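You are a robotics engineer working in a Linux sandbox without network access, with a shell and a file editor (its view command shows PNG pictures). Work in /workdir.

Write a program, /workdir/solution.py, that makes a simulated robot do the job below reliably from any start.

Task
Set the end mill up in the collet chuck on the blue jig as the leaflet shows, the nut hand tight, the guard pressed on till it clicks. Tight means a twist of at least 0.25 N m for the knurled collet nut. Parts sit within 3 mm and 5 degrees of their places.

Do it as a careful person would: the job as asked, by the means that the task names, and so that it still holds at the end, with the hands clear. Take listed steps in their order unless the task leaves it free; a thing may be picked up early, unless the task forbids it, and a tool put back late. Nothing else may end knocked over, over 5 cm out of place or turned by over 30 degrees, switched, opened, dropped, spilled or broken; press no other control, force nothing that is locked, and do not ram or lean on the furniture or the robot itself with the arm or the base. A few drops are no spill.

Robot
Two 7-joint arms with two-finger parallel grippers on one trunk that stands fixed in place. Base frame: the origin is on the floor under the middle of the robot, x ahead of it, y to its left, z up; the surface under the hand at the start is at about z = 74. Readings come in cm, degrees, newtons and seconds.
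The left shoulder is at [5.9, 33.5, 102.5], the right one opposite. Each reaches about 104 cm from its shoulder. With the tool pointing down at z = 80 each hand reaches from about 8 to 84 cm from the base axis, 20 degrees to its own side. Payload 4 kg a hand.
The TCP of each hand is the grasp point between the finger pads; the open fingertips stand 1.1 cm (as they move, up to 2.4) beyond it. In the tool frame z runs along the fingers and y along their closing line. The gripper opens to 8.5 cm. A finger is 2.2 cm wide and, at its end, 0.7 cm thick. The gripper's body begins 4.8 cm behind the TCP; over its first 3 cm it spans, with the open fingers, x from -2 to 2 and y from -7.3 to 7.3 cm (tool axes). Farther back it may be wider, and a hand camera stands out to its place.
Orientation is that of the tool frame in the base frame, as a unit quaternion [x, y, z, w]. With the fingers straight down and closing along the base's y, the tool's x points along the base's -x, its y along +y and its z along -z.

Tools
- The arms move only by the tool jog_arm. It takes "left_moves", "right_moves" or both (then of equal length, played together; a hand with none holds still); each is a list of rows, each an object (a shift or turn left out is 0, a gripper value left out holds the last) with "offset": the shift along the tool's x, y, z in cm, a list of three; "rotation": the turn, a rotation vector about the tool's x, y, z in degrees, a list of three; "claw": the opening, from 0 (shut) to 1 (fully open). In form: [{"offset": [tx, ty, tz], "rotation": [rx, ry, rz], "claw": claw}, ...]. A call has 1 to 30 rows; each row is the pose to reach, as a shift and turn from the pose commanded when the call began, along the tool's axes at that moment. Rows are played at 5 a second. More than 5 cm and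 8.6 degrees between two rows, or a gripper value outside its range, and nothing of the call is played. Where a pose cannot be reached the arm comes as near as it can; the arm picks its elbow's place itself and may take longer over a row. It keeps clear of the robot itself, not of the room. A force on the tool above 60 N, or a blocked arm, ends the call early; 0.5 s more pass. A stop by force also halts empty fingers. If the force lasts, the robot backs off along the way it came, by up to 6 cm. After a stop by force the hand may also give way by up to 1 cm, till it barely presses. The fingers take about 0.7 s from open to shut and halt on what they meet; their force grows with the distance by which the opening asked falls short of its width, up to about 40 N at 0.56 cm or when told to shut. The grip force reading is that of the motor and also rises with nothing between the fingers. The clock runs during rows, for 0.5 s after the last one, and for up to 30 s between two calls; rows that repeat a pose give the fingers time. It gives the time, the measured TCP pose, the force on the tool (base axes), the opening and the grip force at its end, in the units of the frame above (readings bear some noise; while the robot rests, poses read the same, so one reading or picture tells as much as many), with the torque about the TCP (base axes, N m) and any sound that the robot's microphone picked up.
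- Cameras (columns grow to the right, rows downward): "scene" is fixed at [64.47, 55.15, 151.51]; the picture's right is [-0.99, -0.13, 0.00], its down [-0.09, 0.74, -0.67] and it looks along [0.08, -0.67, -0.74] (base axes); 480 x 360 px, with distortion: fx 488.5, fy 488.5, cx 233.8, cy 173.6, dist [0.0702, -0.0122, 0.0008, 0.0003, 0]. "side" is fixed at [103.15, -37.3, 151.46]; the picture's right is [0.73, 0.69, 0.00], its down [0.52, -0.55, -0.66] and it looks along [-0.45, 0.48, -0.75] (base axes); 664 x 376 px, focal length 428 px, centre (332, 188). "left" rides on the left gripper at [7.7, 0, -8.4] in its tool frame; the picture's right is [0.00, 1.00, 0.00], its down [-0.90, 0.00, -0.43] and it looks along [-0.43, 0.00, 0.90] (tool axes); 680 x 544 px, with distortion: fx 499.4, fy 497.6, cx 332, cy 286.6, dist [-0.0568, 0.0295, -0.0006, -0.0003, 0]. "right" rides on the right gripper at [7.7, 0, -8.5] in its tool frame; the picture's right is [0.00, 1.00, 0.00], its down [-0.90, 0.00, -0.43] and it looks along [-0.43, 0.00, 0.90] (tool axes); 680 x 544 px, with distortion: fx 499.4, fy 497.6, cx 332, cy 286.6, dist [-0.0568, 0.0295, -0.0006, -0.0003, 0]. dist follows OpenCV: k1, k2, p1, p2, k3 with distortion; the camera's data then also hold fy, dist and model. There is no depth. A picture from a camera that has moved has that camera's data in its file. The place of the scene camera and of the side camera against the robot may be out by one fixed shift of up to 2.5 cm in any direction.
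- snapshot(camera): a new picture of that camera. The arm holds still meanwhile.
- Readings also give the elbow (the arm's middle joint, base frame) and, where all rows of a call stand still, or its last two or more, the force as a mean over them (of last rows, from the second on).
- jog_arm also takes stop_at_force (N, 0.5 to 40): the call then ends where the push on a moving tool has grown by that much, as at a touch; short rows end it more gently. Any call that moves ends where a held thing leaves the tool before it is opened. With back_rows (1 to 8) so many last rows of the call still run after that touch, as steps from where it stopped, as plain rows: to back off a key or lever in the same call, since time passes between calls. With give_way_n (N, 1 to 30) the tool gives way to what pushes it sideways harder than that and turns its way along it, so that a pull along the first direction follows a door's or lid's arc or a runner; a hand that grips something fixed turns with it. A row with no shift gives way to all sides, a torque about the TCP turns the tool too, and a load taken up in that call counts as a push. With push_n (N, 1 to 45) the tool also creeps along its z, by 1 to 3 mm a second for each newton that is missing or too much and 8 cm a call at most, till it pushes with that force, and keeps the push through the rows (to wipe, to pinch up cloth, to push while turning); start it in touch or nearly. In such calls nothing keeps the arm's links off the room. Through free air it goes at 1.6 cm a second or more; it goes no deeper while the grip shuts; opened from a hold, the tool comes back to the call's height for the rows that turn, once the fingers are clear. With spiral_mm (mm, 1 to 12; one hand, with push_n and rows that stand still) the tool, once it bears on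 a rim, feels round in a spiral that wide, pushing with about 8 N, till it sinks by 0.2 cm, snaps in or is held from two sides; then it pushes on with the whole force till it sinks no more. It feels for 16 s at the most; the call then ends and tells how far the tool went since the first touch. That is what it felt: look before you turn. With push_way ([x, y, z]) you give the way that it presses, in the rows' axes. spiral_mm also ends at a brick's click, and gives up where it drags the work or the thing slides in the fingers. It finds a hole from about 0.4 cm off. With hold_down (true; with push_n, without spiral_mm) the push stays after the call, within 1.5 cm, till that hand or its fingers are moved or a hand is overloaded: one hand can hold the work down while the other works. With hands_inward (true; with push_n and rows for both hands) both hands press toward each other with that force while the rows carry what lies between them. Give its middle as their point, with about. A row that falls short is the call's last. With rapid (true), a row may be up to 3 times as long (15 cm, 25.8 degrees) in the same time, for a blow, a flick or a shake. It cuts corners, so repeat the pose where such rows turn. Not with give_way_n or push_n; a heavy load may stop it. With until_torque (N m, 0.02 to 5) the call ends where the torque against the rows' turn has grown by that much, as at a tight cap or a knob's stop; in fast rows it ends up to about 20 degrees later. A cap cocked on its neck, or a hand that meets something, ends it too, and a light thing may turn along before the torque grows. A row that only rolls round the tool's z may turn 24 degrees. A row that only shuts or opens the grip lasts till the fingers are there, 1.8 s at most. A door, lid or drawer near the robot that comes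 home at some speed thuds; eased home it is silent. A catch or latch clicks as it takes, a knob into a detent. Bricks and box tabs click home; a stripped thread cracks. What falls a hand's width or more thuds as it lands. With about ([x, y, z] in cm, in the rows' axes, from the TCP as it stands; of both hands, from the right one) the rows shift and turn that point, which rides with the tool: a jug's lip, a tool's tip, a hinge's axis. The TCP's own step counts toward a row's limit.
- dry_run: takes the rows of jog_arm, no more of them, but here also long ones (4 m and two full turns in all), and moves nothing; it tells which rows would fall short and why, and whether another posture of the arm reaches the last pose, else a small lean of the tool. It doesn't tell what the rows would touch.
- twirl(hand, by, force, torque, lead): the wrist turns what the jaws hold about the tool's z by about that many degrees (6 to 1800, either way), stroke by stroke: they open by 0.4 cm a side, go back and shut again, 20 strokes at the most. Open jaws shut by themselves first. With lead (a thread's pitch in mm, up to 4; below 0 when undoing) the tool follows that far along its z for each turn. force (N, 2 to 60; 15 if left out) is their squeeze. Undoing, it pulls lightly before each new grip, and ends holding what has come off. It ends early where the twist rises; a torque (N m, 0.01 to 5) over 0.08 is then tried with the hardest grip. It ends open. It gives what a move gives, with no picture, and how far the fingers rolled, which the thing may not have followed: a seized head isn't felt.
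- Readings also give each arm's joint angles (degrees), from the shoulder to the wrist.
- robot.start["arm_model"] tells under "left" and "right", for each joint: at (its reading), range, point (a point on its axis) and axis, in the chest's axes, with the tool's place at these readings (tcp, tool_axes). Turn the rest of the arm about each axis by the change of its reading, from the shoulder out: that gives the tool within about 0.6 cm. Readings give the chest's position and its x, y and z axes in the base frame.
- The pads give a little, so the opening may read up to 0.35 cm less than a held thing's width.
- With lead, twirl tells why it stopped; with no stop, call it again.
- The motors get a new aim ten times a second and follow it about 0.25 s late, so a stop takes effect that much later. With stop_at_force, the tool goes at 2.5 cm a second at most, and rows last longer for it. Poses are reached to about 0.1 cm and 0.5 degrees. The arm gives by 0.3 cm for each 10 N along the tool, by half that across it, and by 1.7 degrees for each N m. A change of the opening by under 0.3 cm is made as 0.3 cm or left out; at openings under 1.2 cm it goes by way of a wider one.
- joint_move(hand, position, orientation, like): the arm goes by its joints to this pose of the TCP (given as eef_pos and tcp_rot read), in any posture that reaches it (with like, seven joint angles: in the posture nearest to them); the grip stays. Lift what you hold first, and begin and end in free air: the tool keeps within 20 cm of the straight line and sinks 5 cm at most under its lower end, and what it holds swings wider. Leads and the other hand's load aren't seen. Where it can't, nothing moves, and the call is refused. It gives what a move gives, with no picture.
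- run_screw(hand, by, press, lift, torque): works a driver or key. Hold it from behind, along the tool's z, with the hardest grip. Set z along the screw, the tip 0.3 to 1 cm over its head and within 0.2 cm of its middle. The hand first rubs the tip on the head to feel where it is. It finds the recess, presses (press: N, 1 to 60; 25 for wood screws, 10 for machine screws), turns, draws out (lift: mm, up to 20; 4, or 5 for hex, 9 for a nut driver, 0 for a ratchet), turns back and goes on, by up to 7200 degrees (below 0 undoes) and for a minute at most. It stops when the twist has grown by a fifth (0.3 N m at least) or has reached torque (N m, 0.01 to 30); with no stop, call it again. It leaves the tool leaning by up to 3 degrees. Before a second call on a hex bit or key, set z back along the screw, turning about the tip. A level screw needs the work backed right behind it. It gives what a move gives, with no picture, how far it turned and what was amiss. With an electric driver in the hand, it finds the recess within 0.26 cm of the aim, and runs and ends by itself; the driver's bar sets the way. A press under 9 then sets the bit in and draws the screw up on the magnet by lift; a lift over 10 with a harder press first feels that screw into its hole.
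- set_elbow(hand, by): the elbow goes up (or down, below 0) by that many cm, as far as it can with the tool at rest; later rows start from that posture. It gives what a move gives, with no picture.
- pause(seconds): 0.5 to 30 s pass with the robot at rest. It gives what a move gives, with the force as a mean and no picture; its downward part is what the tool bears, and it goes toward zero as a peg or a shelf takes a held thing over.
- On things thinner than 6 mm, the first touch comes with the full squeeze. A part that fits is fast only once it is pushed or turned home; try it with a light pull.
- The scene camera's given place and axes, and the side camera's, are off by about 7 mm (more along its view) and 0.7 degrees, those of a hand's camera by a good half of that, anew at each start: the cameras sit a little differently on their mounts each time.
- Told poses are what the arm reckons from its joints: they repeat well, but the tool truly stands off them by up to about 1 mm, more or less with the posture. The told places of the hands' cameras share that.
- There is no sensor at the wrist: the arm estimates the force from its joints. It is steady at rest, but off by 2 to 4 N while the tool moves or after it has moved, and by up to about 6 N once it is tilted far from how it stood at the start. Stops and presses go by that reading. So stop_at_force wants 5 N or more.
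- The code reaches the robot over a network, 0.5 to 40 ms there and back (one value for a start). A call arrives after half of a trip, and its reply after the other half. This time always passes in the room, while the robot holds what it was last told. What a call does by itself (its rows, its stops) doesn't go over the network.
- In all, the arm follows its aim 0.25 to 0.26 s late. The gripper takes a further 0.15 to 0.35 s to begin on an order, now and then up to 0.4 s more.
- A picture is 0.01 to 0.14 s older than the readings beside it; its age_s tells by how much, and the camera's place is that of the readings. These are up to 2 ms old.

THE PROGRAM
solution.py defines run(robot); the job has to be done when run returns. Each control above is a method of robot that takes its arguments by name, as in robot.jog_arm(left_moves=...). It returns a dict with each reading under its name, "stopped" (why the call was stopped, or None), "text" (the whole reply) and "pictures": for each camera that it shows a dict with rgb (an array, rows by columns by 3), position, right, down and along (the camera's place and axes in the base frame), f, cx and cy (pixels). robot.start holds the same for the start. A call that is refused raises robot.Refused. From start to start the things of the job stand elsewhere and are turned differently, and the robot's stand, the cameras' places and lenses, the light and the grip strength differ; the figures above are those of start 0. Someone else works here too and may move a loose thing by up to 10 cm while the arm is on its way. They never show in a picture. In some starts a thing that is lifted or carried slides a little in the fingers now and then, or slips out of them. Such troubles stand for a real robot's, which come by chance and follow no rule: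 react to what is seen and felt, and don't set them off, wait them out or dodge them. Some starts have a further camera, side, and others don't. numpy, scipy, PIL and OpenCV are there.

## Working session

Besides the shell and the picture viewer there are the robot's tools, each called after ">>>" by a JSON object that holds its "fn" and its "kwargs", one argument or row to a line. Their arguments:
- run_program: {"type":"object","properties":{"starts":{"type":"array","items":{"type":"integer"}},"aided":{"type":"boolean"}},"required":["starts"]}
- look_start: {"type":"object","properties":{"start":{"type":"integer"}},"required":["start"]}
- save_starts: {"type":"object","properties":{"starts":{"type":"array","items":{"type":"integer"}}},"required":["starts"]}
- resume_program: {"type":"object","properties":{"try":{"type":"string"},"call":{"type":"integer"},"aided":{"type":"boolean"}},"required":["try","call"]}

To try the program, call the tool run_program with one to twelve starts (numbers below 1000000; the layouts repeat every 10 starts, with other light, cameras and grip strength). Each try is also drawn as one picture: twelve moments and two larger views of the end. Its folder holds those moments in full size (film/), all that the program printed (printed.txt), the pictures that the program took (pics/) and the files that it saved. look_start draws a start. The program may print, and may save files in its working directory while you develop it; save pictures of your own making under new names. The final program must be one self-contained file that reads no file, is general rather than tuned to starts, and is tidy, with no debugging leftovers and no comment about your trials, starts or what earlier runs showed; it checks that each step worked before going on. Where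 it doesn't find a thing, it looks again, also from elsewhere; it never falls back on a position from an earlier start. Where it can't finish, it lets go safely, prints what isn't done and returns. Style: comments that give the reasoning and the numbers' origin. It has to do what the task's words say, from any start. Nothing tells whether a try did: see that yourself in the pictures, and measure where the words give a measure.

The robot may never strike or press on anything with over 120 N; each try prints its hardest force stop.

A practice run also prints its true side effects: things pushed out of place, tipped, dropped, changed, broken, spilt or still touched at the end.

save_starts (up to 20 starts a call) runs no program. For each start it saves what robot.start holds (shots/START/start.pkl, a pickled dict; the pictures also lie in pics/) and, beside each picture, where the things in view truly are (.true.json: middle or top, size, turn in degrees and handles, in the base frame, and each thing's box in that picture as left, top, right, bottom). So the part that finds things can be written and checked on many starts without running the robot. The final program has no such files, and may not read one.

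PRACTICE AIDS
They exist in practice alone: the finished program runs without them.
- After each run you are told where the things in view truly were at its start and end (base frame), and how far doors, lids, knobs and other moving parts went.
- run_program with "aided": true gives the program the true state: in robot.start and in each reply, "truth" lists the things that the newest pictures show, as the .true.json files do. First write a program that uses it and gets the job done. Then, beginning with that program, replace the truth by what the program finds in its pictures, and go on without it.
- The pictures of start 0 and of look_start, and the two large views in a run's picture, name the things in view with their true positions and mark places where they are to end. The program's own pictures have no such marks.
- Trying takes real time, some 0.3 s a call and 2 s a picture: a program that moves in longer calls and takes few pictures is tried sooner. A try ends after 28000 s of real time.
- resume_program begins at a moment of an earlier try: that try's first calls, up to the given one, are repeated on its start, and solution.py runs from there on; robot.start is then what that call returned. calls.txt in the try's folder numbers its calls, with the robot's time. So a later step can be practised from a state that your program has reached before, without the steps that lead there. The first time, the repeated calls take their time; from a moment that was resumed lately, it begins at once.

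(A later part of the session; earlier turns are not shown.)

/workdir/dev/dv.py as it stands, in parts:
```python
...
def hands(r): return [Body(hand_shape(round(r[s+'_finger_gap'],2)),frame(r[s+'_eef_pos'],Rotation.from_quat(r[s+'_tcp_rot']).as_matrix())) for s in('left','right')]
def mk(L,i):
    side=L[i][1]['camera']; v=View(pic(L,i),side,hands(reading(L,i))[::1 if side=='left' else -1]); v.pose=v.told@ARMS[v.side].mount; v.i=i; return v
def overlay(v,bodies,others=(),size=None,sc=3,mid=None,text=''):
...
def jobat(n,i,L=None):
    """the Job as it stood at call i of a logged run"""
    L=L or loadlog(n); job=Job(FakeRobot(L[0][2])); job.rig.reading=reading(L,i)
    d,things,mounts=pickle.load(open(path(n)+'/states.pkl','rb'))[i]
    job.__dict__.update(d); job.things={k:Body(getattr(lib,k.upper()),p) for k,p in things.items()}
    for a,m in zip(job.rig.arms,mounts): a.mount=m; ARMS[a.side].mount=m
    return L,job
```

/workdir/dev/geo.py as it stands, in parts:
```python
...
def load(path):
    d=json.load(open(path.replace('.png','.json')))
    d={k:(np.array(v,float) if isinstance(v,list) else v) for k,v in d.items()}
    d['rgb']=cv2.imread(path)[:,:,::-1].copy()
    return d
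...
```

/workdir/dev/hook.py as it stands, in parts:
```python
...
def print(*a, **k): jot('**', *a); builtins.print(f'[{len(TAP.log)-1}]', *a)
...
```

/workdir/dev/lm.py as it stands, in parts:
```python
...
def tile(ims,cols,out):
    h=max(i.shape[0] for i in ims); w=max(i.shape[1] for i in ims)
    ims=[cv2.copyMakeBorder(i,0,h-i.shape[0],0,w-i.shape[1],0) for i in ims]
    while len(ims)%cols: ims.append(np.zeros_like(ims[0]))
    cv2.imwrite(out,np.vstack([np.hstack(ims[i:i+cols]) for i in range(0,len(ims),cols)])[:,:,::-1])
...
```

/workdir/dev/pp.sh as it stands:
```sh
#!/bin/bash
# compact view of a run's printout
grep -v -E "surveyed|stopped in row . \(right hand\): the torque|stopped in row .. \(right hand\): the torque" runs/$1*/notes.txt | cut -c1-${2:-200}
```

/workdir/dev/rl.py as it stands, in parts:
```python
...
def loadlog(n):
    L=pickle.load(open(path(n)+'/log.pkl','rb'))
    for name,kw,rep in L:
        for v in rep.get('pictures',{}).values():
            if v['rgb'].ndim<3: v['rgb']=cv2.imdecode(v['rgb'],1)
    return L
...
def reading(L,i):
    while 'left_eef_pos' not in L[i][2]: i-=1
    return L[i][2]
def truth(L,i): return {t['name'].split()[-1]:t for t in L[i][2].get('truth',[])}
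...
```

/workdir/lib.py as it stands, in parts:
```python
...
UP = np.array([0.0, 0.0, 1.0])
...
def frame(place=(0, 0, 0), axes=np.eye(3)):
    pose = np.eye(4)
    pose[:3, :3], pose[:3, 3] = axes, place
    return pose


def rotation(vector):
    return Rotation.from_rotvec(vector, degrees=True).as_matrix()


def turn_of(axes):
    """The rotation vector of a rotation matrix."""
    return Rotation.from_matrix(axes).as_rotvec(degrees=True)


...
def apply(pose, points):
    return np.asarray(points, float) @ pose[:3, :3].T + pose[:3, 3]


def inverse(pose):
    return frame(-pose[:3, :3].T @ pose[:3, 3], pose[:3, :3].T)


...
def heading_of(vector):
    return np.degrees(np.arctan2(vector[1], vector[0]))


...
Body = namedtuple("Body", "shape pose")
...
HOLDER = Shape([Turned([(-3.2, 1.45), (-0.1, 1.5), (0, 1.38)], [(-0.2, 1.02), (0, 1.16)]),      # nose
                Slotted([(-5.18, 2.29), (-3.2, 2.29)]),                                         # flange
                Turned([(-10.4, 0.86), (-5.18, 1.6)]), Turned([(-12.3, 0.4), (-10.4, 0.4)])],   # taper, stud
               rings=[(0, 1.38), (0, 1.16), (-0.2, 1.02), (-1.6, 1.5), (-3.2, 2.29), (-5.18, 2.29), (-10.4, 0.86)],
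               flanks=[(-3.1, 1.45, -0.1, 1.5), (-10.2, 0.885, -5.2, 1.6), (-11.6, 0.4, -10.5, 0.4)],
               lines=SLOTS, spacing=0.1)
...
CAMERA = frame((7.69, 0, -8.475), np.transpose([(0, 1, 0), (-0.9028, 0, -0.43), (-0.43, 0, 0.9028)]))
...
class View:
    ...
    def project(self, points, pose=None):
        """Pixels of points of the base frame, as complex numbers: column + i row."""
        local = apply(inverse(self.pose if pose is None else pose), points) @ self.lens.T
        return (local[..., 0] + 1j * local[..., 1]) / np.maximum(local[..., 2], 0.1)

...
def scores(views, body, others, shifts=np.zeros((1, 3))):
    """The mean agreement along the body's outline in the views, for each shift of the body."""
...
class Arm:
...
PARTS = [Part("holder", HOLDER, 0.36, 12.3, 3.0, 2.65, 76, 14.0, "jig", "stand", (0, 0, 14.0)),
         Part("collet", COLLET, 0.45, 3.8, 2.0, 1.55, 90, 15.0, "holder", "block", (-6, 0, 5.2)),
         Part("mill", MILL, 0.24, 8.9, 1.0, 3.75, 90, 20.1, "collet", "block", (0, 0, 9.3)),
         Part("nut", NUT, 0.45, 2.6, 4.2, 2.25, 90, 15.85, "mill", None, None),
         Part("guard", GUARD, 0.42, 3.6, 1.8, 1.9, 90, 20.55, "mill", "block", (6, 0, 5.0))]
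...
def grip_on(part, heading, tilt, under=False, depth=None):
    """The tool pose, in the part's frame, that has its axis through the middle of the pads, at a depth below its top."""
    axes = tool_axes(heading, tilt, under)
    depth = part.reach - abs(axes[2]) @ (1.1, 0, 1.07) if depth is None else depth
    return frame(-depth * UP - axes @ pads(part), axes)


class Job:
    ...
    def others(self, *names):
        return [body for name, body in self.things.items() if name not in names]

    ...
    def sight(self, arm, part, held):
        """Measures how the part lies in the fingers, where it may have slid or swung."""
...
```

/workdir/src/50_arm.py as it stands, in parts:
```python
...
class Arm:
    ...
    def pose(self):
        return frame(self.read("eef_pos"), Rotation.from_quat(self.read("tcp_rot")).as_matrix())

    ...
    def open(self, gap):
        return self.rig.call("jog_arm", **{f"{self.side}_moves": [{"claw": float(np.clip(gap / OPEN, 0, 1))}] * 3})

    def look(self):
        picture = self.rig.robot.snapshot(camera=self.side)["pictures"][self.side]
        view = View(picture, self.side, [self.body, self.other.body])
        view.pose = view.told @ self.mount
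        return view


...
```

View /tmp/a.png

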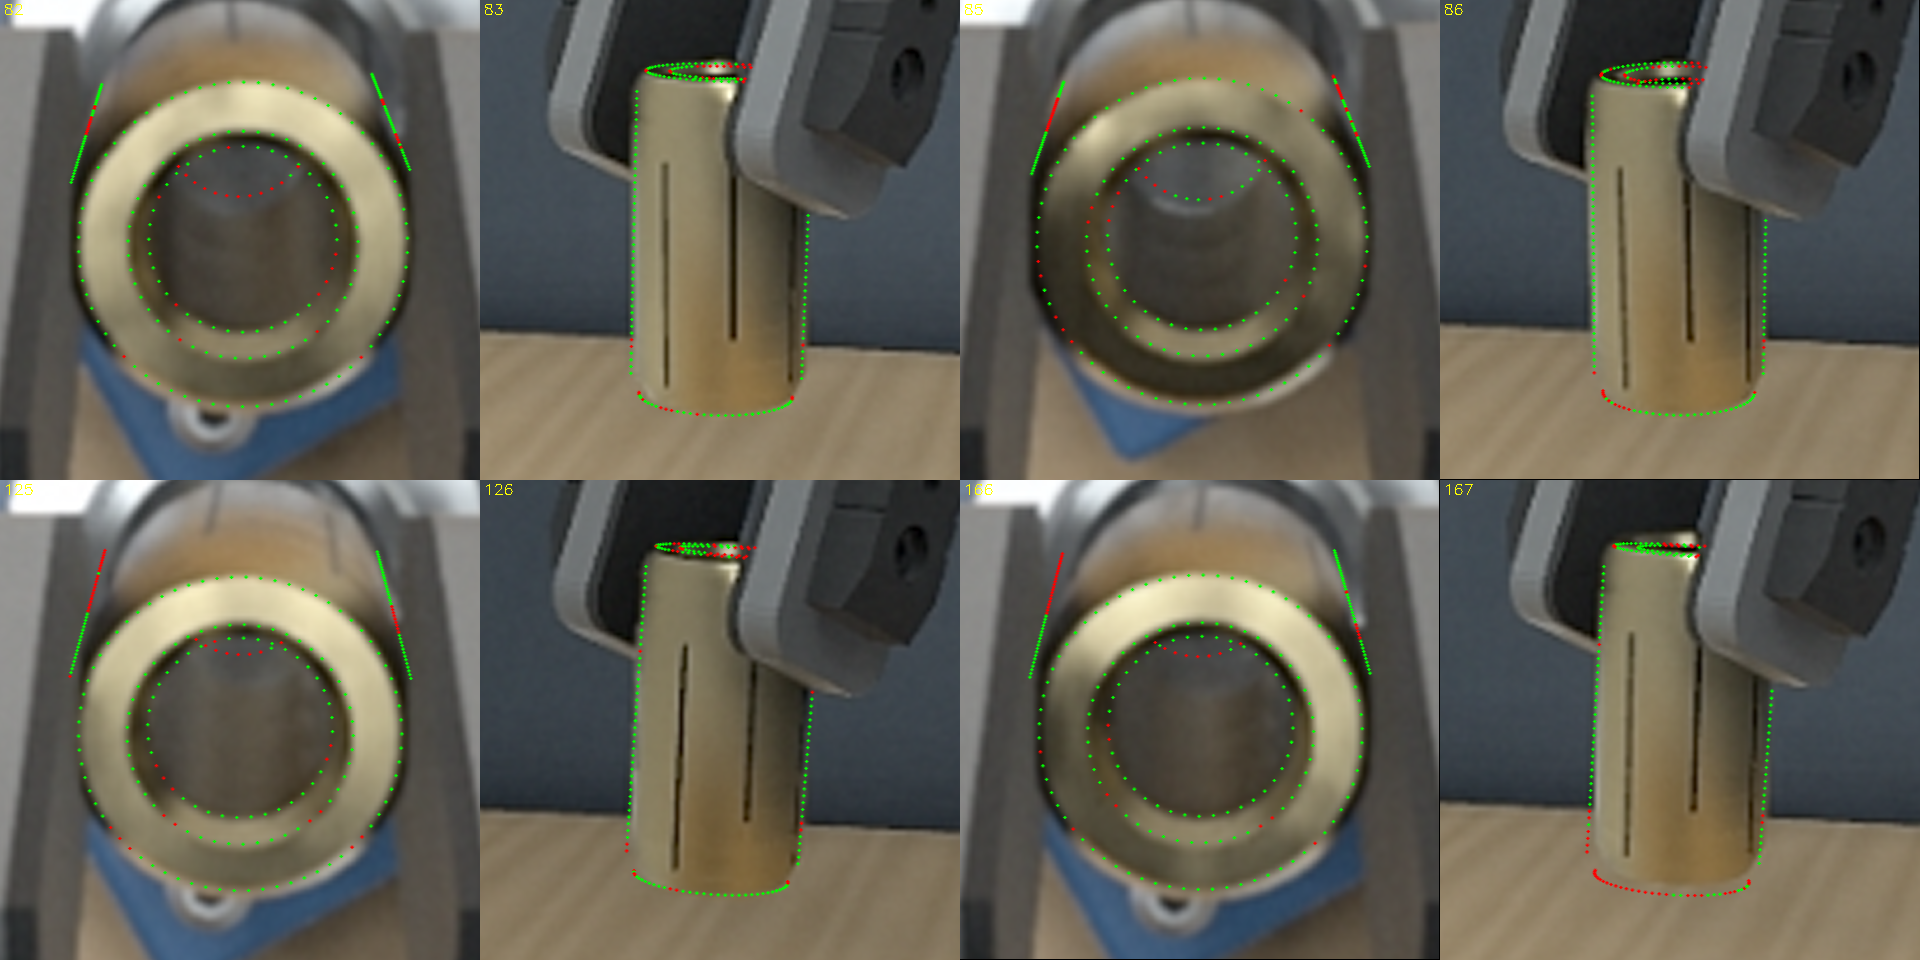

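```bash
cd /workdir; for k in 1 3 5 7 8 9; do echo "== $k"; dev/pp.sh 023_start$k 190 | grep -E "calibrated|held|lowered|inspected|\*\*" | sed -E 's/^\[([0-9]+) [0-9]+s\]/\1/; s/expected \[[^]]*\]//' | cut -c1-150; done
```

```text
== 1
36 calibrated [0.8  0.79 0.85 0.82 0.82 0.81 0.87 0.86] @[72.93  2.01 73.95] yaw -180.0 axis [0. 0.] [ 0.36  0.27  0.06  0.07 -0.65 -0.23] [ 0.28  0.0
50 holder held 0.69 @[72.86  1.95 98.14] yaw -89.9 axis [-1.   1.4] [73.07  1.65 85.85]    T [73.0, 1.8, 92.0] -91.0 1 [85.8, 98.2]
54 holder lowered @[72.92  1.98 88.05] yaw -90.0 axis [-0.  -0.3] to go [-0.01 -0.03  0.2 ] [0.3 0.2 4.5]   T [73.0, 1.9, 81.9] -90.0 0 [75.7, 88.0]
61 holder inspected 0.66 @[72.93  2.   88.01] yaw -89.9 axis [-0.1 -0.1] [-0.   -0.    0.05]   T [73.0, 2.0, 81.8] -90.0 0 [75.7, 88.0]
81 collet held 0.70 @[72.94  2.05 93.96] yaw 79.8 axis [-0.9 -0.8] [72.99  2.11 90.16]    T [73.0, 2.1, 92.0] 2.0 0 [90.1, 93.9]
83 collet lowered @[72.92  1.96 89.68] yaw 80.4 axis [0.4 0.3] to go [-0.01 -0.05  0.03] [-1.3  0.3  0.7]   T [72.9, 2.0, 87.7] 2.0 1 [85.8, 89.7]
91 collet inspected 0.74 @[72.93  1.97 89.03] yaw -180.0 axis [ 1.7 -0.3] [ 0.   -0.03  0.08]   T [73.0, 2.0, 87.1] 2.0 0 [85.2, 89.0]
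106 mill held 0.58 @[ 72.9    1.84 100.06] yaw 9.8 axis [-0.1  0.1] [72.91  1.82 91.16]    T [72.9, 1.9, 95.6] -68.0 0 [91.1, 100.0]
109 mill lowered @[72.92  2.02 94.19] yaw 10.2 axis [-0.3  0.1] to go [-0.01  0.05  0.23] [-1.7 -0.2  4.7]   T [73.0, 2.1, 89.6] -68.0 0 [85.2, 94.1]
116 mill inspected 0.49 @[72.96  2.02 94.08] yaw -180.0 axis [ 0.1 -0.6] [0.03 0.05 0.03]   T [73.0, 2.0, 89.6] -68.0 0 [85.2, 94.1]
131 nut held 0.81 @[72.98  2.06 98.67] yaw 40.1 axis [0.3 0.7] [72.97  2.03 96.07]    T [73.0, 2.1, 97.3] -54.0 0 [96.0, 98.6]
134 nut lowered @[72.91  1.95 89.94] yaw 40.1 axis [-0.2  0.3] to go [-0.02 -0.05  0.24] [-1.4 -2.6  3.6]   T [72.9, 2.0, 88.6] -53.0 0 [87.2, 89.9]
141 nut inspected 0.80 @[72.93  1.99 89.88] yaw -180.0 axis [-0.4 -0.1] [ 0.   -0.02  0.08]   T [73.0, 2.0, 88.5] -53.0 0 [87.2, 89.8]
** To tighten the nut: the right arm does not get to [65. -0. 95.].
** To tighten the nut: the right arm does not get to [ 58. -27. 102.].
** To tighten the nut: the right arm does not get to [ 58. -27. 102.].
** To clear the hands: the right arm does not get to [ 58. -27. 102.].
** Not done: tighten the nut, put the guard in place, press the guard on.
== 3
36 calibrated [0.86 0.84 0.89 0.87 0.81 0.79 0.86 0.84] @[73.    2.01 73.91] yaw -0.1 axis [ 0. -0.] [ 0.41  0.12 -0.12 -0.24  0.15  0.17] [ 0.32 -0.0
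51 holder held 0.72 @[73.    2.21 98.1 ] yaw -90.1 axis [-0.6  0.5] [73.13  2.11 85.8 ]    T [73.0, 2.0, 91.9] -90.0 0 [85.7, 98.1]
55 holder lowered @[73.01  2.03 88.07] yaw -90.1 axis [-0.4  0.1] to go [0.01 0.02 0.26] [ 3.6 -0.6  1.9]   T [73.0, 1.9, 81.9] -90.0 0 [75.7, 88.0]
62 holder inspected 0.64 @[73.    1.98 88.  ] yaw -89.5 axis [-0.2 -0.1] [ 0.   -0.03  0.08]   T [73.0, 1.9, 81.8] -90.0 0 [75.7, 88.0]
81 collet held 0.66 @[73.05  1.81 93.73] yaw -10.6 axis [-0.8 -1.4] [73.11  1.9  89.93]    T [73.0, 1.9, 91.8] -109.0 0 [89.9, 93.8]
83 collet lowered @[73.03  1.99 89.63] yaw -10.1 axis [-0.3 -0.1] to go [0.03 0.   0.01] [-0.3 -2.1  0.9]   T [73.0, 2.0, 87.7] -108.0 2 [85.8, 89.7]
91 collet inspected 0.71 @[73.04  1.97 88.99] yaw -0.1 axis [ 1.5 -0.1] [ 0.03 -0.01  0.08]   T [73.0, 2.0, 87.1] -105.0 0 [85.2, 89.0]
106 mill held 0.57 @[73.08  1.79 99.92] yaw 9.6 axis [-0.5 -0.4] [73.16  1.86 91.02]    T [73.1, 1.9, 95.4] -89.0 0 [91.0, 99.9]
109 mill lowered @[73.06  1.94 94.14] yaw 9.9 axis [-0.1 -0.2] to go [ 0.02 -0.03  0.23] [-2.5 -0.8  5. ]   T [73.0, 2.0, 89.6] -89.0 0 [85.2, 94.1]
116 mill inspected 0.49 @[73.08  1.99 94.1 ] yaw -0.1 axis [ 0.3 -0.6] [0.05 0.02 0.09]   T [73.0, 2.0, 89.6] -89.0 0 [85.2, 94.1]
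   >> 128 ['heard: thud', 'stopped in row 8 (right hand): the held thing left the tool']
** To put the nut in place: the nut slipped out of the fingers.
162 nut held 0.78 @[73.17  1.9  98.89] yaw 80.4 axis [0.3 0.9] [73.15  1.86 96.29]    T [73.1, 1.9, 97.5] -36.0 0 [96.2, 98.8]
165 nut lowered @[73.04  1.9  89.97] yaw 79.9 axis [-0.2  0. ] to go [ 0.04 -0.09  0.31] [-1.1 -1.3  2.6]   T [73.0, 2.0, 88.5] -36.0 0 [87.2, 89.8]
172 nut inspected 0.78 @[73.02  1.96 89.84] yaw -0.1 axis [-0.3 -0.2] [ 0.01 -0.02  0.08]   T [73.0, 2.0, 88.5] -36.0 0 [87.2, 89.8]
228 nut inspected 0.79 @[73.05  2.   89.38] yaw -0.1 axis [-0.2  0. ] [0.05 0.01 0.07]   T [73.0, 2.0, 88.1] -60.0 0 [86.8, 89.4]
243 guard held 0.77 @[73.12  1.86 99.82] yaw -0.2 axis [-0.8 -0.3] [73.17  1.87 96.22]    T [73.1, 2.0, 98.0] -99.0 1 [96.2, 99.8]
246 guard lowered @[73.1   2.01 94.64] yaw 0.1 axis [-0.4 -0.2] to go [0.02 0.02 0.28] [-0.7 -0.1  5.5]   T [73.1, 2.1, 92.8] -99.0 0 [91.0, 94.6]
253 guard inspected 0.80 @[73.07  1.99 94.64] yaw -0.1 axis [-0.  -0.4] [-0.01  0.    0.18]   T [73.0, 2.0, 92.8] -99.0 0 [91.0, 94.6]
266 guard inspected 0.80 @[73.07  2.   94.64] yaw -0.1 axis [ 0.1 -0.2] [-0.01  0.01  0.18]   T [73.0, 2.0, 92.8] -99.0 0 [91.0, 94.6]
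** Done.
== 5
36 calibrated [0.86 0.84 0.88 0.87 0.84 0.82 0.85 0.86] @[73.03  1.99 73.98] yaw -0.0 axis [ 0. -0.] [-0.04  0.49  0.06  0.02 -0.06  0.19] [ 0.07 -0.1
51 holder held 0.72 @[72.99  2.09 98.24] yaw -90.3 axis [-1.1  0.7] [73.22  1.94 85.94]    T [73.1, 2.1, 92.0] -90.0 0 [85.8, 98.2]
55 holder lowered @[73.01  1.95 88.08] yaw -90.2 axis [-0.4  0.1] to go [-0.02 -0.04  0.2 ] [-2.  -0.9  2.5]   T [73.0, 2.0, 81.9] -90.0 0 [75.7, 88.0
62 holder inspected 0.69 @[73.07  2.   88.07] yaw -89.9 axis [-0.3 -0.1] [0.04 0.01 0.09]   T [73.0, 2.0, 81.8] -90.0 0 [75.7, 88.0]
81 collet held 0.70 @[73.18  1.97 94.24] yaw 59.9 axis [-1.5 -1.4] [73.28  2.07 90.45]    T [73.2, 2.0, 92.3] 0.0 1 [90.4, 94.2]
84 collet held 0.65 @[72.96  2.   93.86] yaw 60.5 axis [0.8 1.4] [72.91  1.91 90.06]    T [73.0, 2.0, 91.9] 0.0 2 [90.0, 93.9]
86 collet lowered @[73.05  2.02 89.7 ] yaw 60.1 axis [-0.  -0.2] to go [-0.03  0.02  0.02] [ 0.5 -0.9  1.4]   T [73.1, 2.1, 87.7] 0.0 0 [85.8, 89.6]
94 collet inspected 0.72 @[73.05  2.04 89.05] yaw -0.0 axis [ 0.4 -0. ] [-0.02  0.04  0.07]   T [73.1, 2.0, 87.1] 0.0 0 [85.2, 89.0]
109 mill held 0.57 @[ 73.19   1.97 100.01] yaw 19.7 axis [-0.3 -0.2] [73.23  2.   91.11]    T [73.2, 2.0, 95.6] -40.0 0 [91.1, 100.1]
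111 mill lowered @[73.    1.98 94.08] yaw 19.7 axis [-0.4 -0.3] to go [-0.05 -0.06  0.1 ] [-0.6  0.2  2.3]   T [73.0, 2.0, 89.7] -40.0 0 [85.2, 94.1]
118 mill inspected 0.50 @[73.04  1.99 94.08] yaw -0.0 axis [-0.2  0.2] [-0.01 -0.05  0.01]   T [73.0, 2.0, 89.6] -40.0 0 [85.2, 94.1]
133 nut held 0.79 @[72.97  2.   98.49] yaw 60.4 axis [0.6 1.9] [72.94  1.91 95.89]    T [73.0, 2.0, 97.1] -52.0 0 [95.8, 98.4]
136 nut held 0.82 @[73.17  1.93 98.67] yaw 59.5 axis [-0.2 -0.5] [73.18  1.96 96.07]    T [73.2, 1.9, 97.2] -52.0 2 [95.9, 98.6]
139 nut lowered @[73.05  1.97 89.98] yaw 60.1 axis [ 0.1 -0.2] to go [-0.03 -0.03  0.25] [-2.5 -2.5  4.4]   T [73.0, 2.0, 88.5] -51.0 0 [87.2, 89.8]
146 nut inspected 0.81 @[73.06  1.99 89.91] yaw -0.0 axis [-0.4 -0.1] [-0.02 -0.    0.08]   T [73.0, 2.0, 88.5] -51.0 0 [87.2, 89.8]
202 nut inspected 0.80 @[73.04  1.96 89.45] yaw -0.0 axis [-0.4 -0. ] [-0.04 -0.04  0.07]   T [73.0, 2.0, 88.1] -78.0 0 [86.8, 89.4]
217 guard held 0.78 @[ 73.12   1.85 100.03] yaw 10.1 axis [-0.8 -0.8] [73.17  1.9  96.43]    T [73.1, 2.0, 98.1] -51.0 1 [96.3, 99.9]
220 guard lowered @[73.03  1.96 94.69] yaw 10.0 axis [-0.1 -0.1] to go [-0.01 -0.03  0.26] [-0.5 -0.5  8. ]   T [73.0, 2.0, 92.8] -51.0 0 [91.0, 94.6]
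227 guard inspected 0.80 @[73.01  1.98 94.71] yaw -0.0 axis [-0.  -0.1] [-0.03 -0.01  0.18]   T [73.0, 2.0, 92.8] -51.0 0 [91.0, 94.6]
240 guard inspected 0.80 @[73.03  1.99 94.59] yaw -0.0 axis [-0.2 -0.2] [-0.01 -0.    0.06]   T [73.0, 2.0, 92.7] -50.0 0 [90.9, 94.5]
** Done.
== 7
36 calibrated [0.83 0.81 0.86 0.83 0.86 0.82 0.87 0.84] @[73.05  2.06 73.97] yaw -180.0 axis [0. 0.] [-0.26 -0.02  0.57 -0.02  0.3   0.02] [-0.19 -0.1
51 holder held 0.67 @[72.96  2.04 98.13] yaw -89.5 axis [-1.3  1.3] [73.23  1.77 85.83]    T [73.1, 1.9, 91.9] -90.0 1 [85.8, 98.1]
54 holder lowered @[73.01  2.   88.53] yaw -90.1 axis [-0.1 -0.1] to go [-0.03 -0.06  0.66] [ 0.  -0.9 -1.4]   T [73.0, 2.0, 82.3] -91.0 2 [76.1, 88.5
61 holder inspected 0.71 @[73.21  1.67 88.45] yaw -90.6 axis [ 0.8 -2.7] [ 0.16 -0.39  0.48]   T [73.0, 1.9, 82.3] -90.0 3 [76.0, 88.6]
** To put the holder in place: the holder does not sit right.
75 holder held 0.69 @[72.99  2.18 98.04] yaw -90.8 axis [-1.8  1.6] [73.38  1.82 85.75]    T [73.2, 1.9, 91.9] -94.0 2 [85.6, 98.1]
78 holder held 0.61 @[72.98  2.08 98.07] yaw -91.1 axis [-0.9  0.5] [73.17  1.96 85.78]    T [73.1, 1.9, 91.9] -93.0 0 [85.7, 98.1]
81 holder lowered @[73.01  2.06 88.52] yaw -89.8 axis [-0.2  0.3] to go [-0.03  0.    0.65] [ 1.7  1.5 -0.4]   T [73.0, 2.0, 82.3] -92.0 2 [76.1, 88.6
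88 holder inspected 0.70 @[73.02  2.09 88.03] yaw -89.7 axis [-0.3  0. ] [-0.02  0.03  0.05]   T [73.0, 2.0, 81.8] -90.0 0 [75.7, 88.0]
107 collet held 0.72 @[72.95  2.13 93.97] yaw 70.3 axis [-0.7  0.1] [73.    2.13 90.17]    T [73.0, 2.0, 92.0] 6.0 0 [90.1, 93.9]
109 collet lowered @[73.    2.14 89.69] yaw 69.8 axis [ 0.5 -0. ] to go [-0.03  0.05  0.02] [ 1.6 -1.6 -1.3]   T [73.0, 2.0, 87.7] 6.0 1 [85.8, 89.7]
117 collet inspected 0.75 @[72.98  2.05 89.05] yaw -180.0 axis [0.8 0.1] [-0.04 -0.04  0.07]   T [72.9, 2.0, 87.1] 8.0 0 [85.2, 89.0]
132 mill held 0.60 @[ 72.94   1.57 100.2 ] yaw 20.3 axis [-0.6 -1.5] [73.03  1.81 91.31]    T [73.0, 1.7, 95.7] -44.0 0 [91.3, 100.2]
135 mill held 0.60 @[73.02  2.18 99.92] yaw 20.3 axis [0.6 1.8] [72.92  1.9  91.03]    T [72.9, 2.0, 95.4] -45.0 2 [90.9, 99.9]
137 mill lowered @[73.01  2.03 94.17] yaw 19.7 axis [-0.1 -0.4] to go [ 0.03 -0.02  0.2 ] [ 0.8 -2.1  3.1]   T [73.0, 1.9, 89.7] -45.0 1 [85.2, 94.1]
144 mill inspected 0.46 @[73.05  2.07 94.08] yaw -180.0 axis [0.  0.6] [0.07 0.02 0.01]   T [73.0, 2.0, 89.6] -45.0 0 [85.2, 94.1]
160 nut held 0.81 @[72.93  2.08 98.63] yaw -9.9 axis [0.2 0.5] [72.92  2.05 96.03]    T [73.0, 2.0, 97.2] -136.0 0 [95.9, 98.6]
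163 nut lowered @[72.97  2.05 90.43] yaw -9.9 axis [0.3 0.2] to go [-0.05 -0.04  0.71] [ 0.5 -3.3 -2. ]   T [73.0, 2.0, 89.0] -136.0 0 [87.7, 90.3]
166 nut held 0.81 @[72.99  2.33 98.82] yaw -9.4 axis [0.2 0.2] [72.99  2.32 96.22]    T [73.1, 2.1, 97.5] -136.0 1 [96.1, 98.8]
169 nut lowered @[72.95  2.1  90.01] yaw -9.7 axis [0.2 0.1] to go [-0.07  0.01  0.29] [ 0.1 -2.4  2.6]   T [73.0, 2.0, 88.6] -136.0 0 [87.2, 89.9]
176 nut inspected 0.80 @[73.02  2.07 89.9 ] yaw -180.0 axis [-0.6 -0.2] [-0.01 -0.03  0.08]   T [73.0, 2.0, 88.5] -136.0 0 [87.2, 89.8]
262 nut inspected 0.79 @[73.02  2.1  89.45] yaw -180.0 axis [-0.5 -0.1] [-0.01  0.    0.07]   T [73.0, 2.0, 88.1] -165.0 0 [86.8, 89.4]
277 guard held 0.77 @[73.08  2.18 99.91] yaw 19.7 axis [-0.7 -0.3] [73.12  2.2  96.31]    T [73.1, 2.1, 98.0] -44.0 0 [96.2, 99.8]
280 guard lowered @[73.05  2.15 94.66] yaw 19.9 axis [-0.  -0.1] to go [-0.    0.07  0.24] [ 0.6 -2.6  5.4]   T [73.1, 1.9, 92.8] -44.0 1 [91.0, 94.6]
287 guard inspected 0.81 @[72.95  2.08 94.69] yaw -180.0 axis [-0.9 -0.4] [-0.1   0.    0.17]   T [73.0, 2.0, 92.8] -43.0 0 [91.0, 94.6]
300 guard inspected 0.81 @[72.99  2.09 94.57] yaw -180.0 axis [-1.  -0.5] [-0.06  0.02  0.05]   T [73.0, 2.0, 92.7] -43.0 0 [90.9, 94.5]
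** Done.
== 8
35 calibrated [0.88 0.85 0.89 0.87 0.85 0.84 0.87 0.84] @[72.98  2.   74.03] yaw -179.9 axis [ 0. -0.] [ 0.27 -0.04  0.01 -0.    0.07  0.  ] [-0.07  0
50 holder held 0.71 @[72.9   2.14 98.03] yaw -91.5 axis [-0.2  0.6] [72.95  2.01 85.73]    T [72.9, 2.0, 91.8] -92.0 1 [85.6, 98.0]
53 holder lowered @[73.01  1.99 88.1 ] yaw -89.7 axis [-0.3 -0.3] to go [ 0.02 -0.01  0.17] [-1.6  2.  -2.7]   T [73.0, 1.9, 81.9] -90.0 0 [75.7, 88.0
60 holder inspected 0.65 @[73.01  1.99 88.13] yaw 90.2 axis [-0.3  0.2] [ 0.03 -0.01  0.1 ]   T [73.0, 1.9, 81.8] -90.0 0 [75.7, 88.0]
78 collet held 0.68 @[73.    2.05 94.01] yaw -21.0 axis [-2.2 -3.7] [73.15  2.3  90.22]    T [73.1, 2.2, 92.0] -118.0 0 [90.1, 93.9]
81 collet held 0.66 @[73.03  1.95 93.89] yaw -19.8 axis [0.4 1.1] [73.01  1.88 90.09]    T [73.0, 1.9, 91.9] -117.0 4 [89.9, 93.8]
83 collet lowered @[72.98  1.95 89.68] yaw -20.3 axis [ 0.1 -0.1] to go [-0.03 -0.03 -0.05] [0.1 0.1 0.7]   T [73.0, 2.0, 87.7] -117.0 3 [85.7, 89.6]
91 collet inspected 0.70 @[73.    1.95 89.12] yaw -179.9 axis [ 1.1 -0.2] [-0.01 -0.03  0.09]   T [73.0, 1.9, 87.1] -117.0 0 [85.2, 89.0]
106 mill held 0.61 @[ 72.96   1.86 100.04] yaw 10.4 axis [-0.6 -1.6] [73.04  2.12 91.14]    T [73.0, 1.9, 95.4] -88.0 1 [91.0, 99.9]
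108 mill lowered @[72.99  1.99 98.08] yaw 10.4 axis [-0.4 -0.2] to go [-0.01  0.04  4.05] [ 0.6 -0.4  1. ]   T [73.1, 1.9, 93.4] -88.0 2 [89.0, 97.9]
111 mill held 0.49 @[73.06  1.95 99.94] yaw 9.8 axis [0.9 1.1] [72.93  1.79 91.04]    T [73.0, 1.8, 95.3] -89.0 3 [90.9, 99.8]
114 mill lowered @[72.99  1.95 94.29] yaw 10.3 axis [0.  0.1] to go [-0.01 -0.01  0.26] [-2.2  0.1  5.4]   T [73.0, 1.9, 89.7] -89.0 1 [85.2, 94.1]
121 mill inspected 0.41 @[73.03  1.9  94.21] yaw -179.9 axis [ 0.7 -0.9] [ 0.03 -0.06  0.08]   T [73.0, 1.9, 89.6] -89.0 0 [85.2, 94.1]
136 nut held 0.82 @[73.04  1.8  98.87] yaw 49.8 axis [-0.6 -0.3] [73.06  1.81 96.27]    T [73.2, 1.9, 97.4] -34.0 1 [96.1, 98.8]
139 nut lowered @[72.91  1.97 89.99] yaw 50.0 axis [-0.2 -0.1] to go [-0.1  -0.02  0.21] [-0.3  0.1  3.3]   T [73.0, 2.0, 88.5] -35.0 0 [87.2, 89.8]
146 nut inspected 0.79 @[73.    2.04 89.96] yaw -179.9 axis [-0.6 -0.3] [-0.01  0.05  0.08]   T [73.0, 2.0, 88.5] -35.0 0 [87.2, 89.8]
211 nut inspected 0.79 @[72.99  1.97 89.51] yaw -179.9 axis [-0.6 -0.1] [-0.02 -0.02  0.08]   T [73.0, 1.9, 88.1] -58.0 0 [86.8, 89.4]
226 guard held 0.78 @[72.96  2.04 99.83] yaw -9.9 axis [-0.7 -0.5] [73.    2.07 96.23]    T [73.1, 1.9, 97.9] -108.0 0 [96.1, 99.7]
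228 guard lowered @[73.11  1.96 97.85] yaw -9.9 axis [-0.3 -0.6] to go [0.08 0.06 3.37] [ 0.8 -0.8  1.1]   T [73.2, 1.8, 95.9] -108.0 0 [94.1, 97.7]
231 guard held 0.72 @[72.95  1.6  99.67] yaw -10.1 axis [0.5 0.3] [72.91  1.59 96.07]    T [73.1, 1.7, 97.8] -108.0 1 [95.9, 99.6]
234 guard lowered @[73.05  1.92 94.74] yaw -9.5 axis [-0.2 -0.2] to go [0.03 0.02 0.26] [0.5 0.7 6.4]   T [73.2, 2.0, 92.8] -107.0 0 [91.0, 94.6]
241 guard inspected 0.81 @[72.96  1.96 94.75] yaw -179.9 axis [-1.3 -0.6] [-0.07  0.06  0.17]   T [73.0, 1.9, 92.8] -108.0 0 [91.0, 94.6]
254 guard inspected 0.80 @[73.    2.   94.63] yaw -179.9 axis [-1.3 -0. ] [-0.03  0.1   0.05]   T [73.1, 2.0, 92.7] -108.0 0 [90.9, 94.5]
** Done.
== 9
35 calibrated [0.8  0.8  0.82 0.81 0.85 0.84 0.89 0.87] @[73.    2.02 73.93] yaw -0.1 axis [-0. -0.] [ 0.01 -0.24 -0.45  0.23  0.16  0.22] [-0.24  0.0
50 holder held 0.67 @[72.85  1.93 98.04] yaw -90.1 axis [-0.9  0.6] [73.05  1.8  85.74]    T [72.9, 1.8, 91.7] -90.0 0 [85.6, 97.9]
54 holder lowered @[73.02  2.   88.09] yaw -90.1 axis [0.  0.2] to go [ 0.02 -0.02  0.26] [-3.6  1.3 -0.2]   T [73.0, 1.9, 81.9] -90.0 1 [75.7, 88.1]
61 holder inspected 0.65 @[73.02  1.98 88.01] yaw -90.0 axis [-0.3 -0.1] [ 0.02 -0.04  0.09]   T [73.0, 2.0, 81.8] -91.0 0 [75.7, 88.0]
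80 collet held 0.68 @[73.02  1.89 93.87] yaw -10.4 axis [-0.6 -0.8] [73.06  1.94 90.07]    T [73.0, 2.0, 92.0] -116.0 1 [90.1, 93.9]
82 collet lowered @[73.03  1.94 89.58] yaw -10.4 axis [ 0.4 -0.1] to go [ 0.01 -0.04 -0.05] [1.  0.  1.3]   T [73.0, 2.0, 87.7] -116.0 1 [85.8, 89.6]
90 collet inspected 0.71 @[73.03  1.98 89.  ] yaw -0.1 axis [ 1.6 -0.1] [ 0.01 -0.    0.07]   T [73.0, 2.0, 87.1] -114.0 0 [85.2, 89.0]
105 mill held 0.50 @[73.17  1.81 99.92] yaw 9.8 axis [-0.3 -0.3] [73.22  1.86 91.02]    T [73.1, 2.0, 95.4] -89.0 0 [91.0, 99.9]
108 mill lowered @[73.03  1.99 94.16] yaw 10.1 axis [-0.2 -0.2] to go [-0.    0.01  0.24] [-0.1 -1.4  7.1]   T [73.0, 2.1, 89.7] -89.0 1 [85.2, 94.1]
115 mill inspected 0.35 @[73.01  2.01 94.03] yaw -0.1 axis [-0.3 -0. ] [-0.02  0.02  0.  ]   T [73.0, 2.0, 89.6] -89.0 0 [85.2, 94.1]
130 nut held 0.80 @[73.24  2.1  98.6 ] yaw 50.9 axis [0.  1.2] [73.24  2.04 96.  ]    T [73.3, 2.2, 97.2] -45.0 0 [95.9, 98.5]
133 nut lowered @[73.02  1.99 90.33] yaw 50.0 axis [-0.1  0.3] to go [-0.    0.    0.65] [ 0.7 -2.   6.3]   T [73.0, 2.0, 88.5] -46.0 0 [87.2, 89.8]
136 nut held 0.82 @[72.99  1.95 97.68] yaw 50.3 axis [0.6 0. ] [72.97  1.95 95.08]    T [73.0, 2.0, 96.3] -46.0 1 [94.9, 97.6]
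139 nut held 0.82 @[73.01  1.9  98.64] yaw 49.9 axis [0.4 0.3] [72.99  1.89 96.05]    T [73.0, 2.0, 97.2] -47.0 1 [95.9, 98.6]
142 nut lowered @[73.01  1.9  89.94] yaw 49.9 axis [-0.2 -0.1] to go [-0.02 -0.09  0.26] [ 0.4 -2.1  4.7]   T [73.0, 2.0, 88.5] -47.0 0 [87.2, 89.8]
149 nut inspected 0.76 @[72.97  2.   89.84] yaw -0.1 axis [-0.6 -0.5] [-0.06  0.01  0.06]   T [73.0, 2.0, 88.5] -47.0 0 [87.2, 89.8]
205 nut inspected 0.75 @[73.    1.98 89.39] yaw -0.1 axis [-0.4 -0. ] [-0.02 -0.    0.06]   T [73.0, 2.0, 88.1] -72.0 0 [86.8, 89.4]
220 guard held 0.78 @[73.18  1.97 99.77] yaw 0.1 axis [-0.5 -0.5] [73.21  2.01 96.17]    T [73.2, 2.1, 97.9] -106.0 0 [96.1, 99.7]
223 guard lowered @[73.06  2.05 94.63] yaw -0.0 axis [0.1 0.1] to go [0.05 0.05 0.25] [ 2.3 -2.1  8.8]   T [73.0, 2.1, 92.8] -106.0 1 [91.0, 94.6]
230 guard inspected 0.81 @[73.04  1.94 94.65] yaw -0.1 axis [-0.1 -0.7] [ 0.03 -0.07  0.17]   T [73.0, 2.0, 92.8] -106.0 0 [91.0, 94.6]
243 guard inspected 0.81 @[73.05  1.93 94.52] yaw -0.1 axis [-0.  -0.5] [ 0.04 -0.08  0.04]   T [73.1, 2.0, 92.7] -106.0 0 [90.9, 94.5]
** Done.
```

```bash
cd /workdir; cat > /tmp/t1.py <<'E'
from dv import *
def P(r,s): return frame(r[s+'_eef_pos'],Rotation.from_quat(r[s+'_tcp_rot']).as_matrix())
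E=[];pairs=[]
for k in (3,4,5,7,8,9):
    L=pickle.load(open(f'runs/023_start{k}/log.pkl','rb')); last={}
    for i,(n,kw,r) in enumerate(L):
        if n=='joint_move': last[kw['hand']]=None
        if n!='jog_arm' or 'refused' in r: continue
        s='left' if 'left_moves' in kw else 'right'; row=kw[s+'_moves'][-1]
        if r['stopped']: last[s]=None; continue
        if 'offset' not in row: continue
        if 'until_torque' in kw: last[s]=None; continue
        tgt=P(reading(L,i-1),s)@frame(row['offset'],rotation(row['rotation'])); m=P(r,s)
        e=np.r_[m[:3,3]-tgt[:3,3],turn_of(m[:3,:3]@tgt[:3,:3].T)]
        E.append(np.r_[e,np.linalg.norm(row['offset']),len(kw[s+'_moves']),'stop_at_force' in kw])
        if last.get(s) is not None: pairs.append((last[s],e))
        last[s]=e
E=np.array(E); E=E[abs(E[:,:3]).max(1)<.6]; np.set_printoptions(precision=3)
print(len(E),E[:,:6].std(0),E[:,:6].mean(0))
for lo,hi in((0,.3),(.3,1),(1,3),(3,8),(8,100)):
    for f in (0,1):
        m=(E[:,6]>=lo)&(E[:,6]<hi)&(E[:,8]==f)
        if m.sum()>2: print(lo,hi,f,m.sum(),E[m,:6].std(0),E[m,:6].mean(0))
p=np.array(pairs); p=p[abs(p[:,:,:3]).max((1,2))<.6]; print([np.corrcoef(p[:,0,j],p[:,1,j])[0,1].round(2) for j in range(6)])
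E
./py /tmp/t1.py
```

```text
719 [0.05  0.056 0.111 0.167 0.173 0.174] [-0.005 -0.003  0.002  0.014  0.005  0.018]
0 0.3 0 26 [0.047 0.05  0.051 0.235 0.145 0.194] [-0.007  0.004  0.007  0.031  0.012  0.013]
0 0.3 1 13 [0.024 0.035 0.021 0.157 0.151 0.148] [ 0.008  0.01   0.243  0.018 -0.15   0.065]
0.3 1 0 149 [0.043 0.045 0.086 0.172 0.172 0.183] [-0.015 -0.026 -0.001  0.037  0.022  0.045]
0.3 1 1 13 [0.022 0.057 0.058 0.162 0.229 0.184] [ 0.011 -0.009  0.035  0.002  0.033 -0.036]
1 3 0 102 [0.042 0.053 0.07  0.164 0.162 0.186] [-0.012 -0.    -0.002 -0.01   0.027  0.024]
1 3 1 44 [0.034 0.047 0.086 0.18  0.182 0.16 ] [ 0.007 -0.016  0.015  0.018  0.023  0.04 ]
3 8 0 121 [0.044 0.052 0.054 0.149 0.151 0.173] [-0.018  0.006 -0.001  0.013 -0.028 -0.   ]
3 8 1 61 [0.044 0.047 0.127 0.147 0.179 0.194] [-0.007 -0.004  0.06   0.034  0.001 -0.011]
8 100 0 184 [0.065 0.066 0.151 0.164 0.181 0.151] [ 0.01   0.01  -0.034 -0.001  0.005  0.008]
8 100 1 6 [0.043 0.054 0.025 0.146 0.136 0.096] [ 0.    -0.003 -0.035  0.008  0.059  0.091]
[np.float64(-0.34), np.float64(-0.37), np.float64(-0.3), np.float64(-0.22), np.float64(-0.21), np.float64(-0.32)]
```

```bash
cd /workdir; cat > /tmp/s3.py <<'E'
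from dv import *
run=sys.argv[1]; c=np.array(eval(sys.argv[2])); S=int(sys.argv[4]); ims=[]
L=loadlog('runs/'+run); idx=[i for i in eval(sys.argv[3]) if L[i][0]=='snapshot']
L,job=jobat('runs/'+run,idx[0],L)
for k in idx:
    v=mk(L,k); px=v.project(c)
    M=np.array([[480/S,0,240-480/S*px.real],[0,480/S,240-480/S*px.imag]])
    im=cv2.warpAffine(v.rgb,M,(480,480),flags=cv2.INTER_CUBIC); im=np.clip(255*(np.maximum(im,0)/255)**.75,0,255).astype(np.uint8)
    if v.pose[2,1]>0.3: im=im[::-1,::-1].copy()
    cv2.putText(im,f"{k} {v.side}",(3,14),0,0.5,(255,255,0),1); ims.append(im)
tile(ims,4,'/tmp/a.png')
E
./py /tmp/s3.py 023_start6 '(71.7,-20.9,77.5)' 'range(80,106)' 220
```

```text
(no output)
```

View /tmp/a.png

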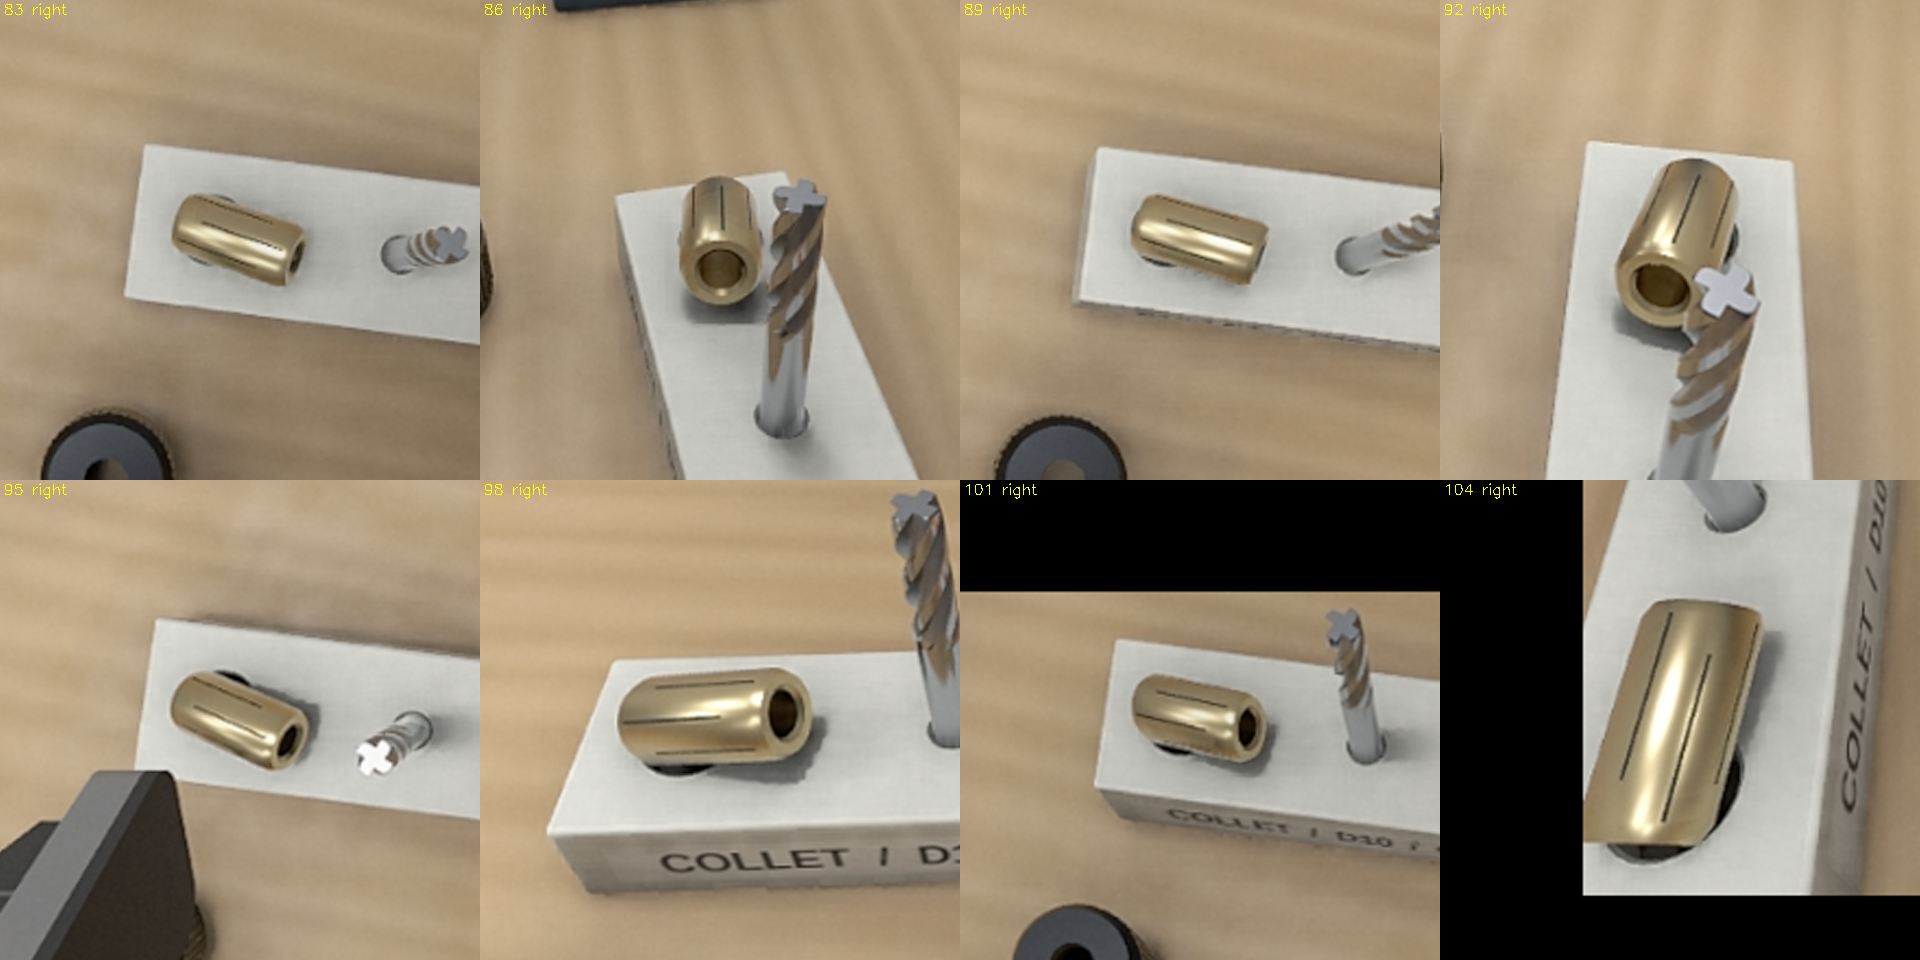

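```bash
cd /workdir; cat > /tmp/s4.py <<'E'
from dv import *
import lib
lib.CAMERA[:3,:3]=Rotation.from_matrix(lib.CAMERA[:3,:3]).as_matrix()
part=PARTS[0]; ims=[]
for run,idx in (('023_start2',[50,53,134]),('023_start7',[51,75]),('023_start6',[50])):
  L=loadlog('runs/'+run)
  for i in idx:
    L,job=jobat('runs/'+run,i,L)
    T=truth(L,i).get(part.name) or truth(L,i-1).get(part.name)
    arm=job.rig.left
    V=[mk(L,i-1),mk(L,i)]
    it=iter(V); lib.Arm.look=lambda s: next(it)
    held=inverse(grip_on(part,30,25))
    held=job.sight(arm,part,held); found=V[0].hands[0].pose@inverse(V[0].hands[0].pose)@arm.pose@held
    y=heading_of(found[:3,0]); print(run,i,'true',T['yaw'],'fit',round(y,1))
    for v in V:
        s=np.array([scores([v],Body(HOLDER,found@frame(axes=rotation((T['yaw']+d-y)*UP))),job.others())[0] for d in range(-7,8)])
        print('   ',v.side,np.rint((s-s.max())*1000).astype(int))
    if i in (50,75) and run!='023_start6':
        p=found@frame(axes=rotation((T['yaw']-y)*UP))
        for v in V:
            for q in (p,found): ims.append(overlay(v,[Body(HOLDER,q)],job.others(),size=140,sc=3.4,mid=v.project(apply(p,(1.7 if v.side=='x' else 0,0,-4))+(np.array([0,-1.5,0.6])))))
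tile(ims,4,'/tmp/a.png')
E
./py /tmp/s4.py
cat > /tmp/m1.py <<'E'
from dv import *
for r in sorted(glob.glob('runs/02[23]_*')):
    L=pickle.load(open(r+'/log.pkl','rb')); last={}
    for i,(n,kw,rep) in enumerate(L):
        for t in rep.get('truth',[]):
            k=t['name'].split()[-1]
            if k in('stand','block') or k=='nut' and t['centre'][2]<76:
                if k in last and np.linalg.norm(np.subtract(t['centre'],last[k][1]))>1: print(r,k,last[k],i,t['centre'])
                last[k]=(i,t['centre'])
E
./py /tmp/m1.py
```

```text
023_start2 50 true -90.0 fit -86.6
    left [-36 -35 -14 -21  -8 -15   0  -9  -6  -9 -11 -26 -26 -28 -35]
    right [-90 -91 -91 -67 -72 -61 -53 -72 -50 -12   0   0 -30 -38 -26]
023_start2 53 true -93.0 fit -93.3
    left [-40 -28 -30 -40 -16  -4  -3   0  -3 -20 -13 -24 -23 -29 -39]
    right [-74 -83 -84 -74 -78 -66 -60 -20  -7 -14  -5  -5   0  -3 -32]
023_start2 134 true -90.0 fit -89.7
    left [-29 -20 -26 -20 -15   0  -4   0  -2 -10 -15 -18 -29 -33 -21]
    right [-90 -94 -93 -58 -47 -49 -37 -12   0 -10 -18 -29 -20 -35 -39]
023_start7 51 true -90.0 fit -89.5
    left [-23 -31 -29 -15 -18  -8   0  -5 -12 -19  -9 -10 -22 -24 -10]
    right [-72 -73 -74 -59 -48 -45 -42  -5   0 -26 -23 -12 -27 -38 -46]
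023_start7 75 true -94.0 fit -90.9
    left [-26 -20 -19 -13 -17  -7   0  -5  -9  -6 -11 -25 -25 -25 -33]
    right [-109 -109 -105 -112 -103 -104 -108  -55  -38  -29   -6    0   -7  -18  -30]
023_start6 50 true -93.0 fit -93.0
    left [-24 -30 -30 -28 -19  -8  -9  -8   0   0  -4  -8 -17 -16 -26]
    right [-137 -117 -102  -92  -97  -67  -31    0   -6  -13  -41  -47  -55  -65  -63]
runs/023_start3 nut (127, [65.2, -7.9, 75.3]) 128 [71.7, -10.9, 75.3]
```

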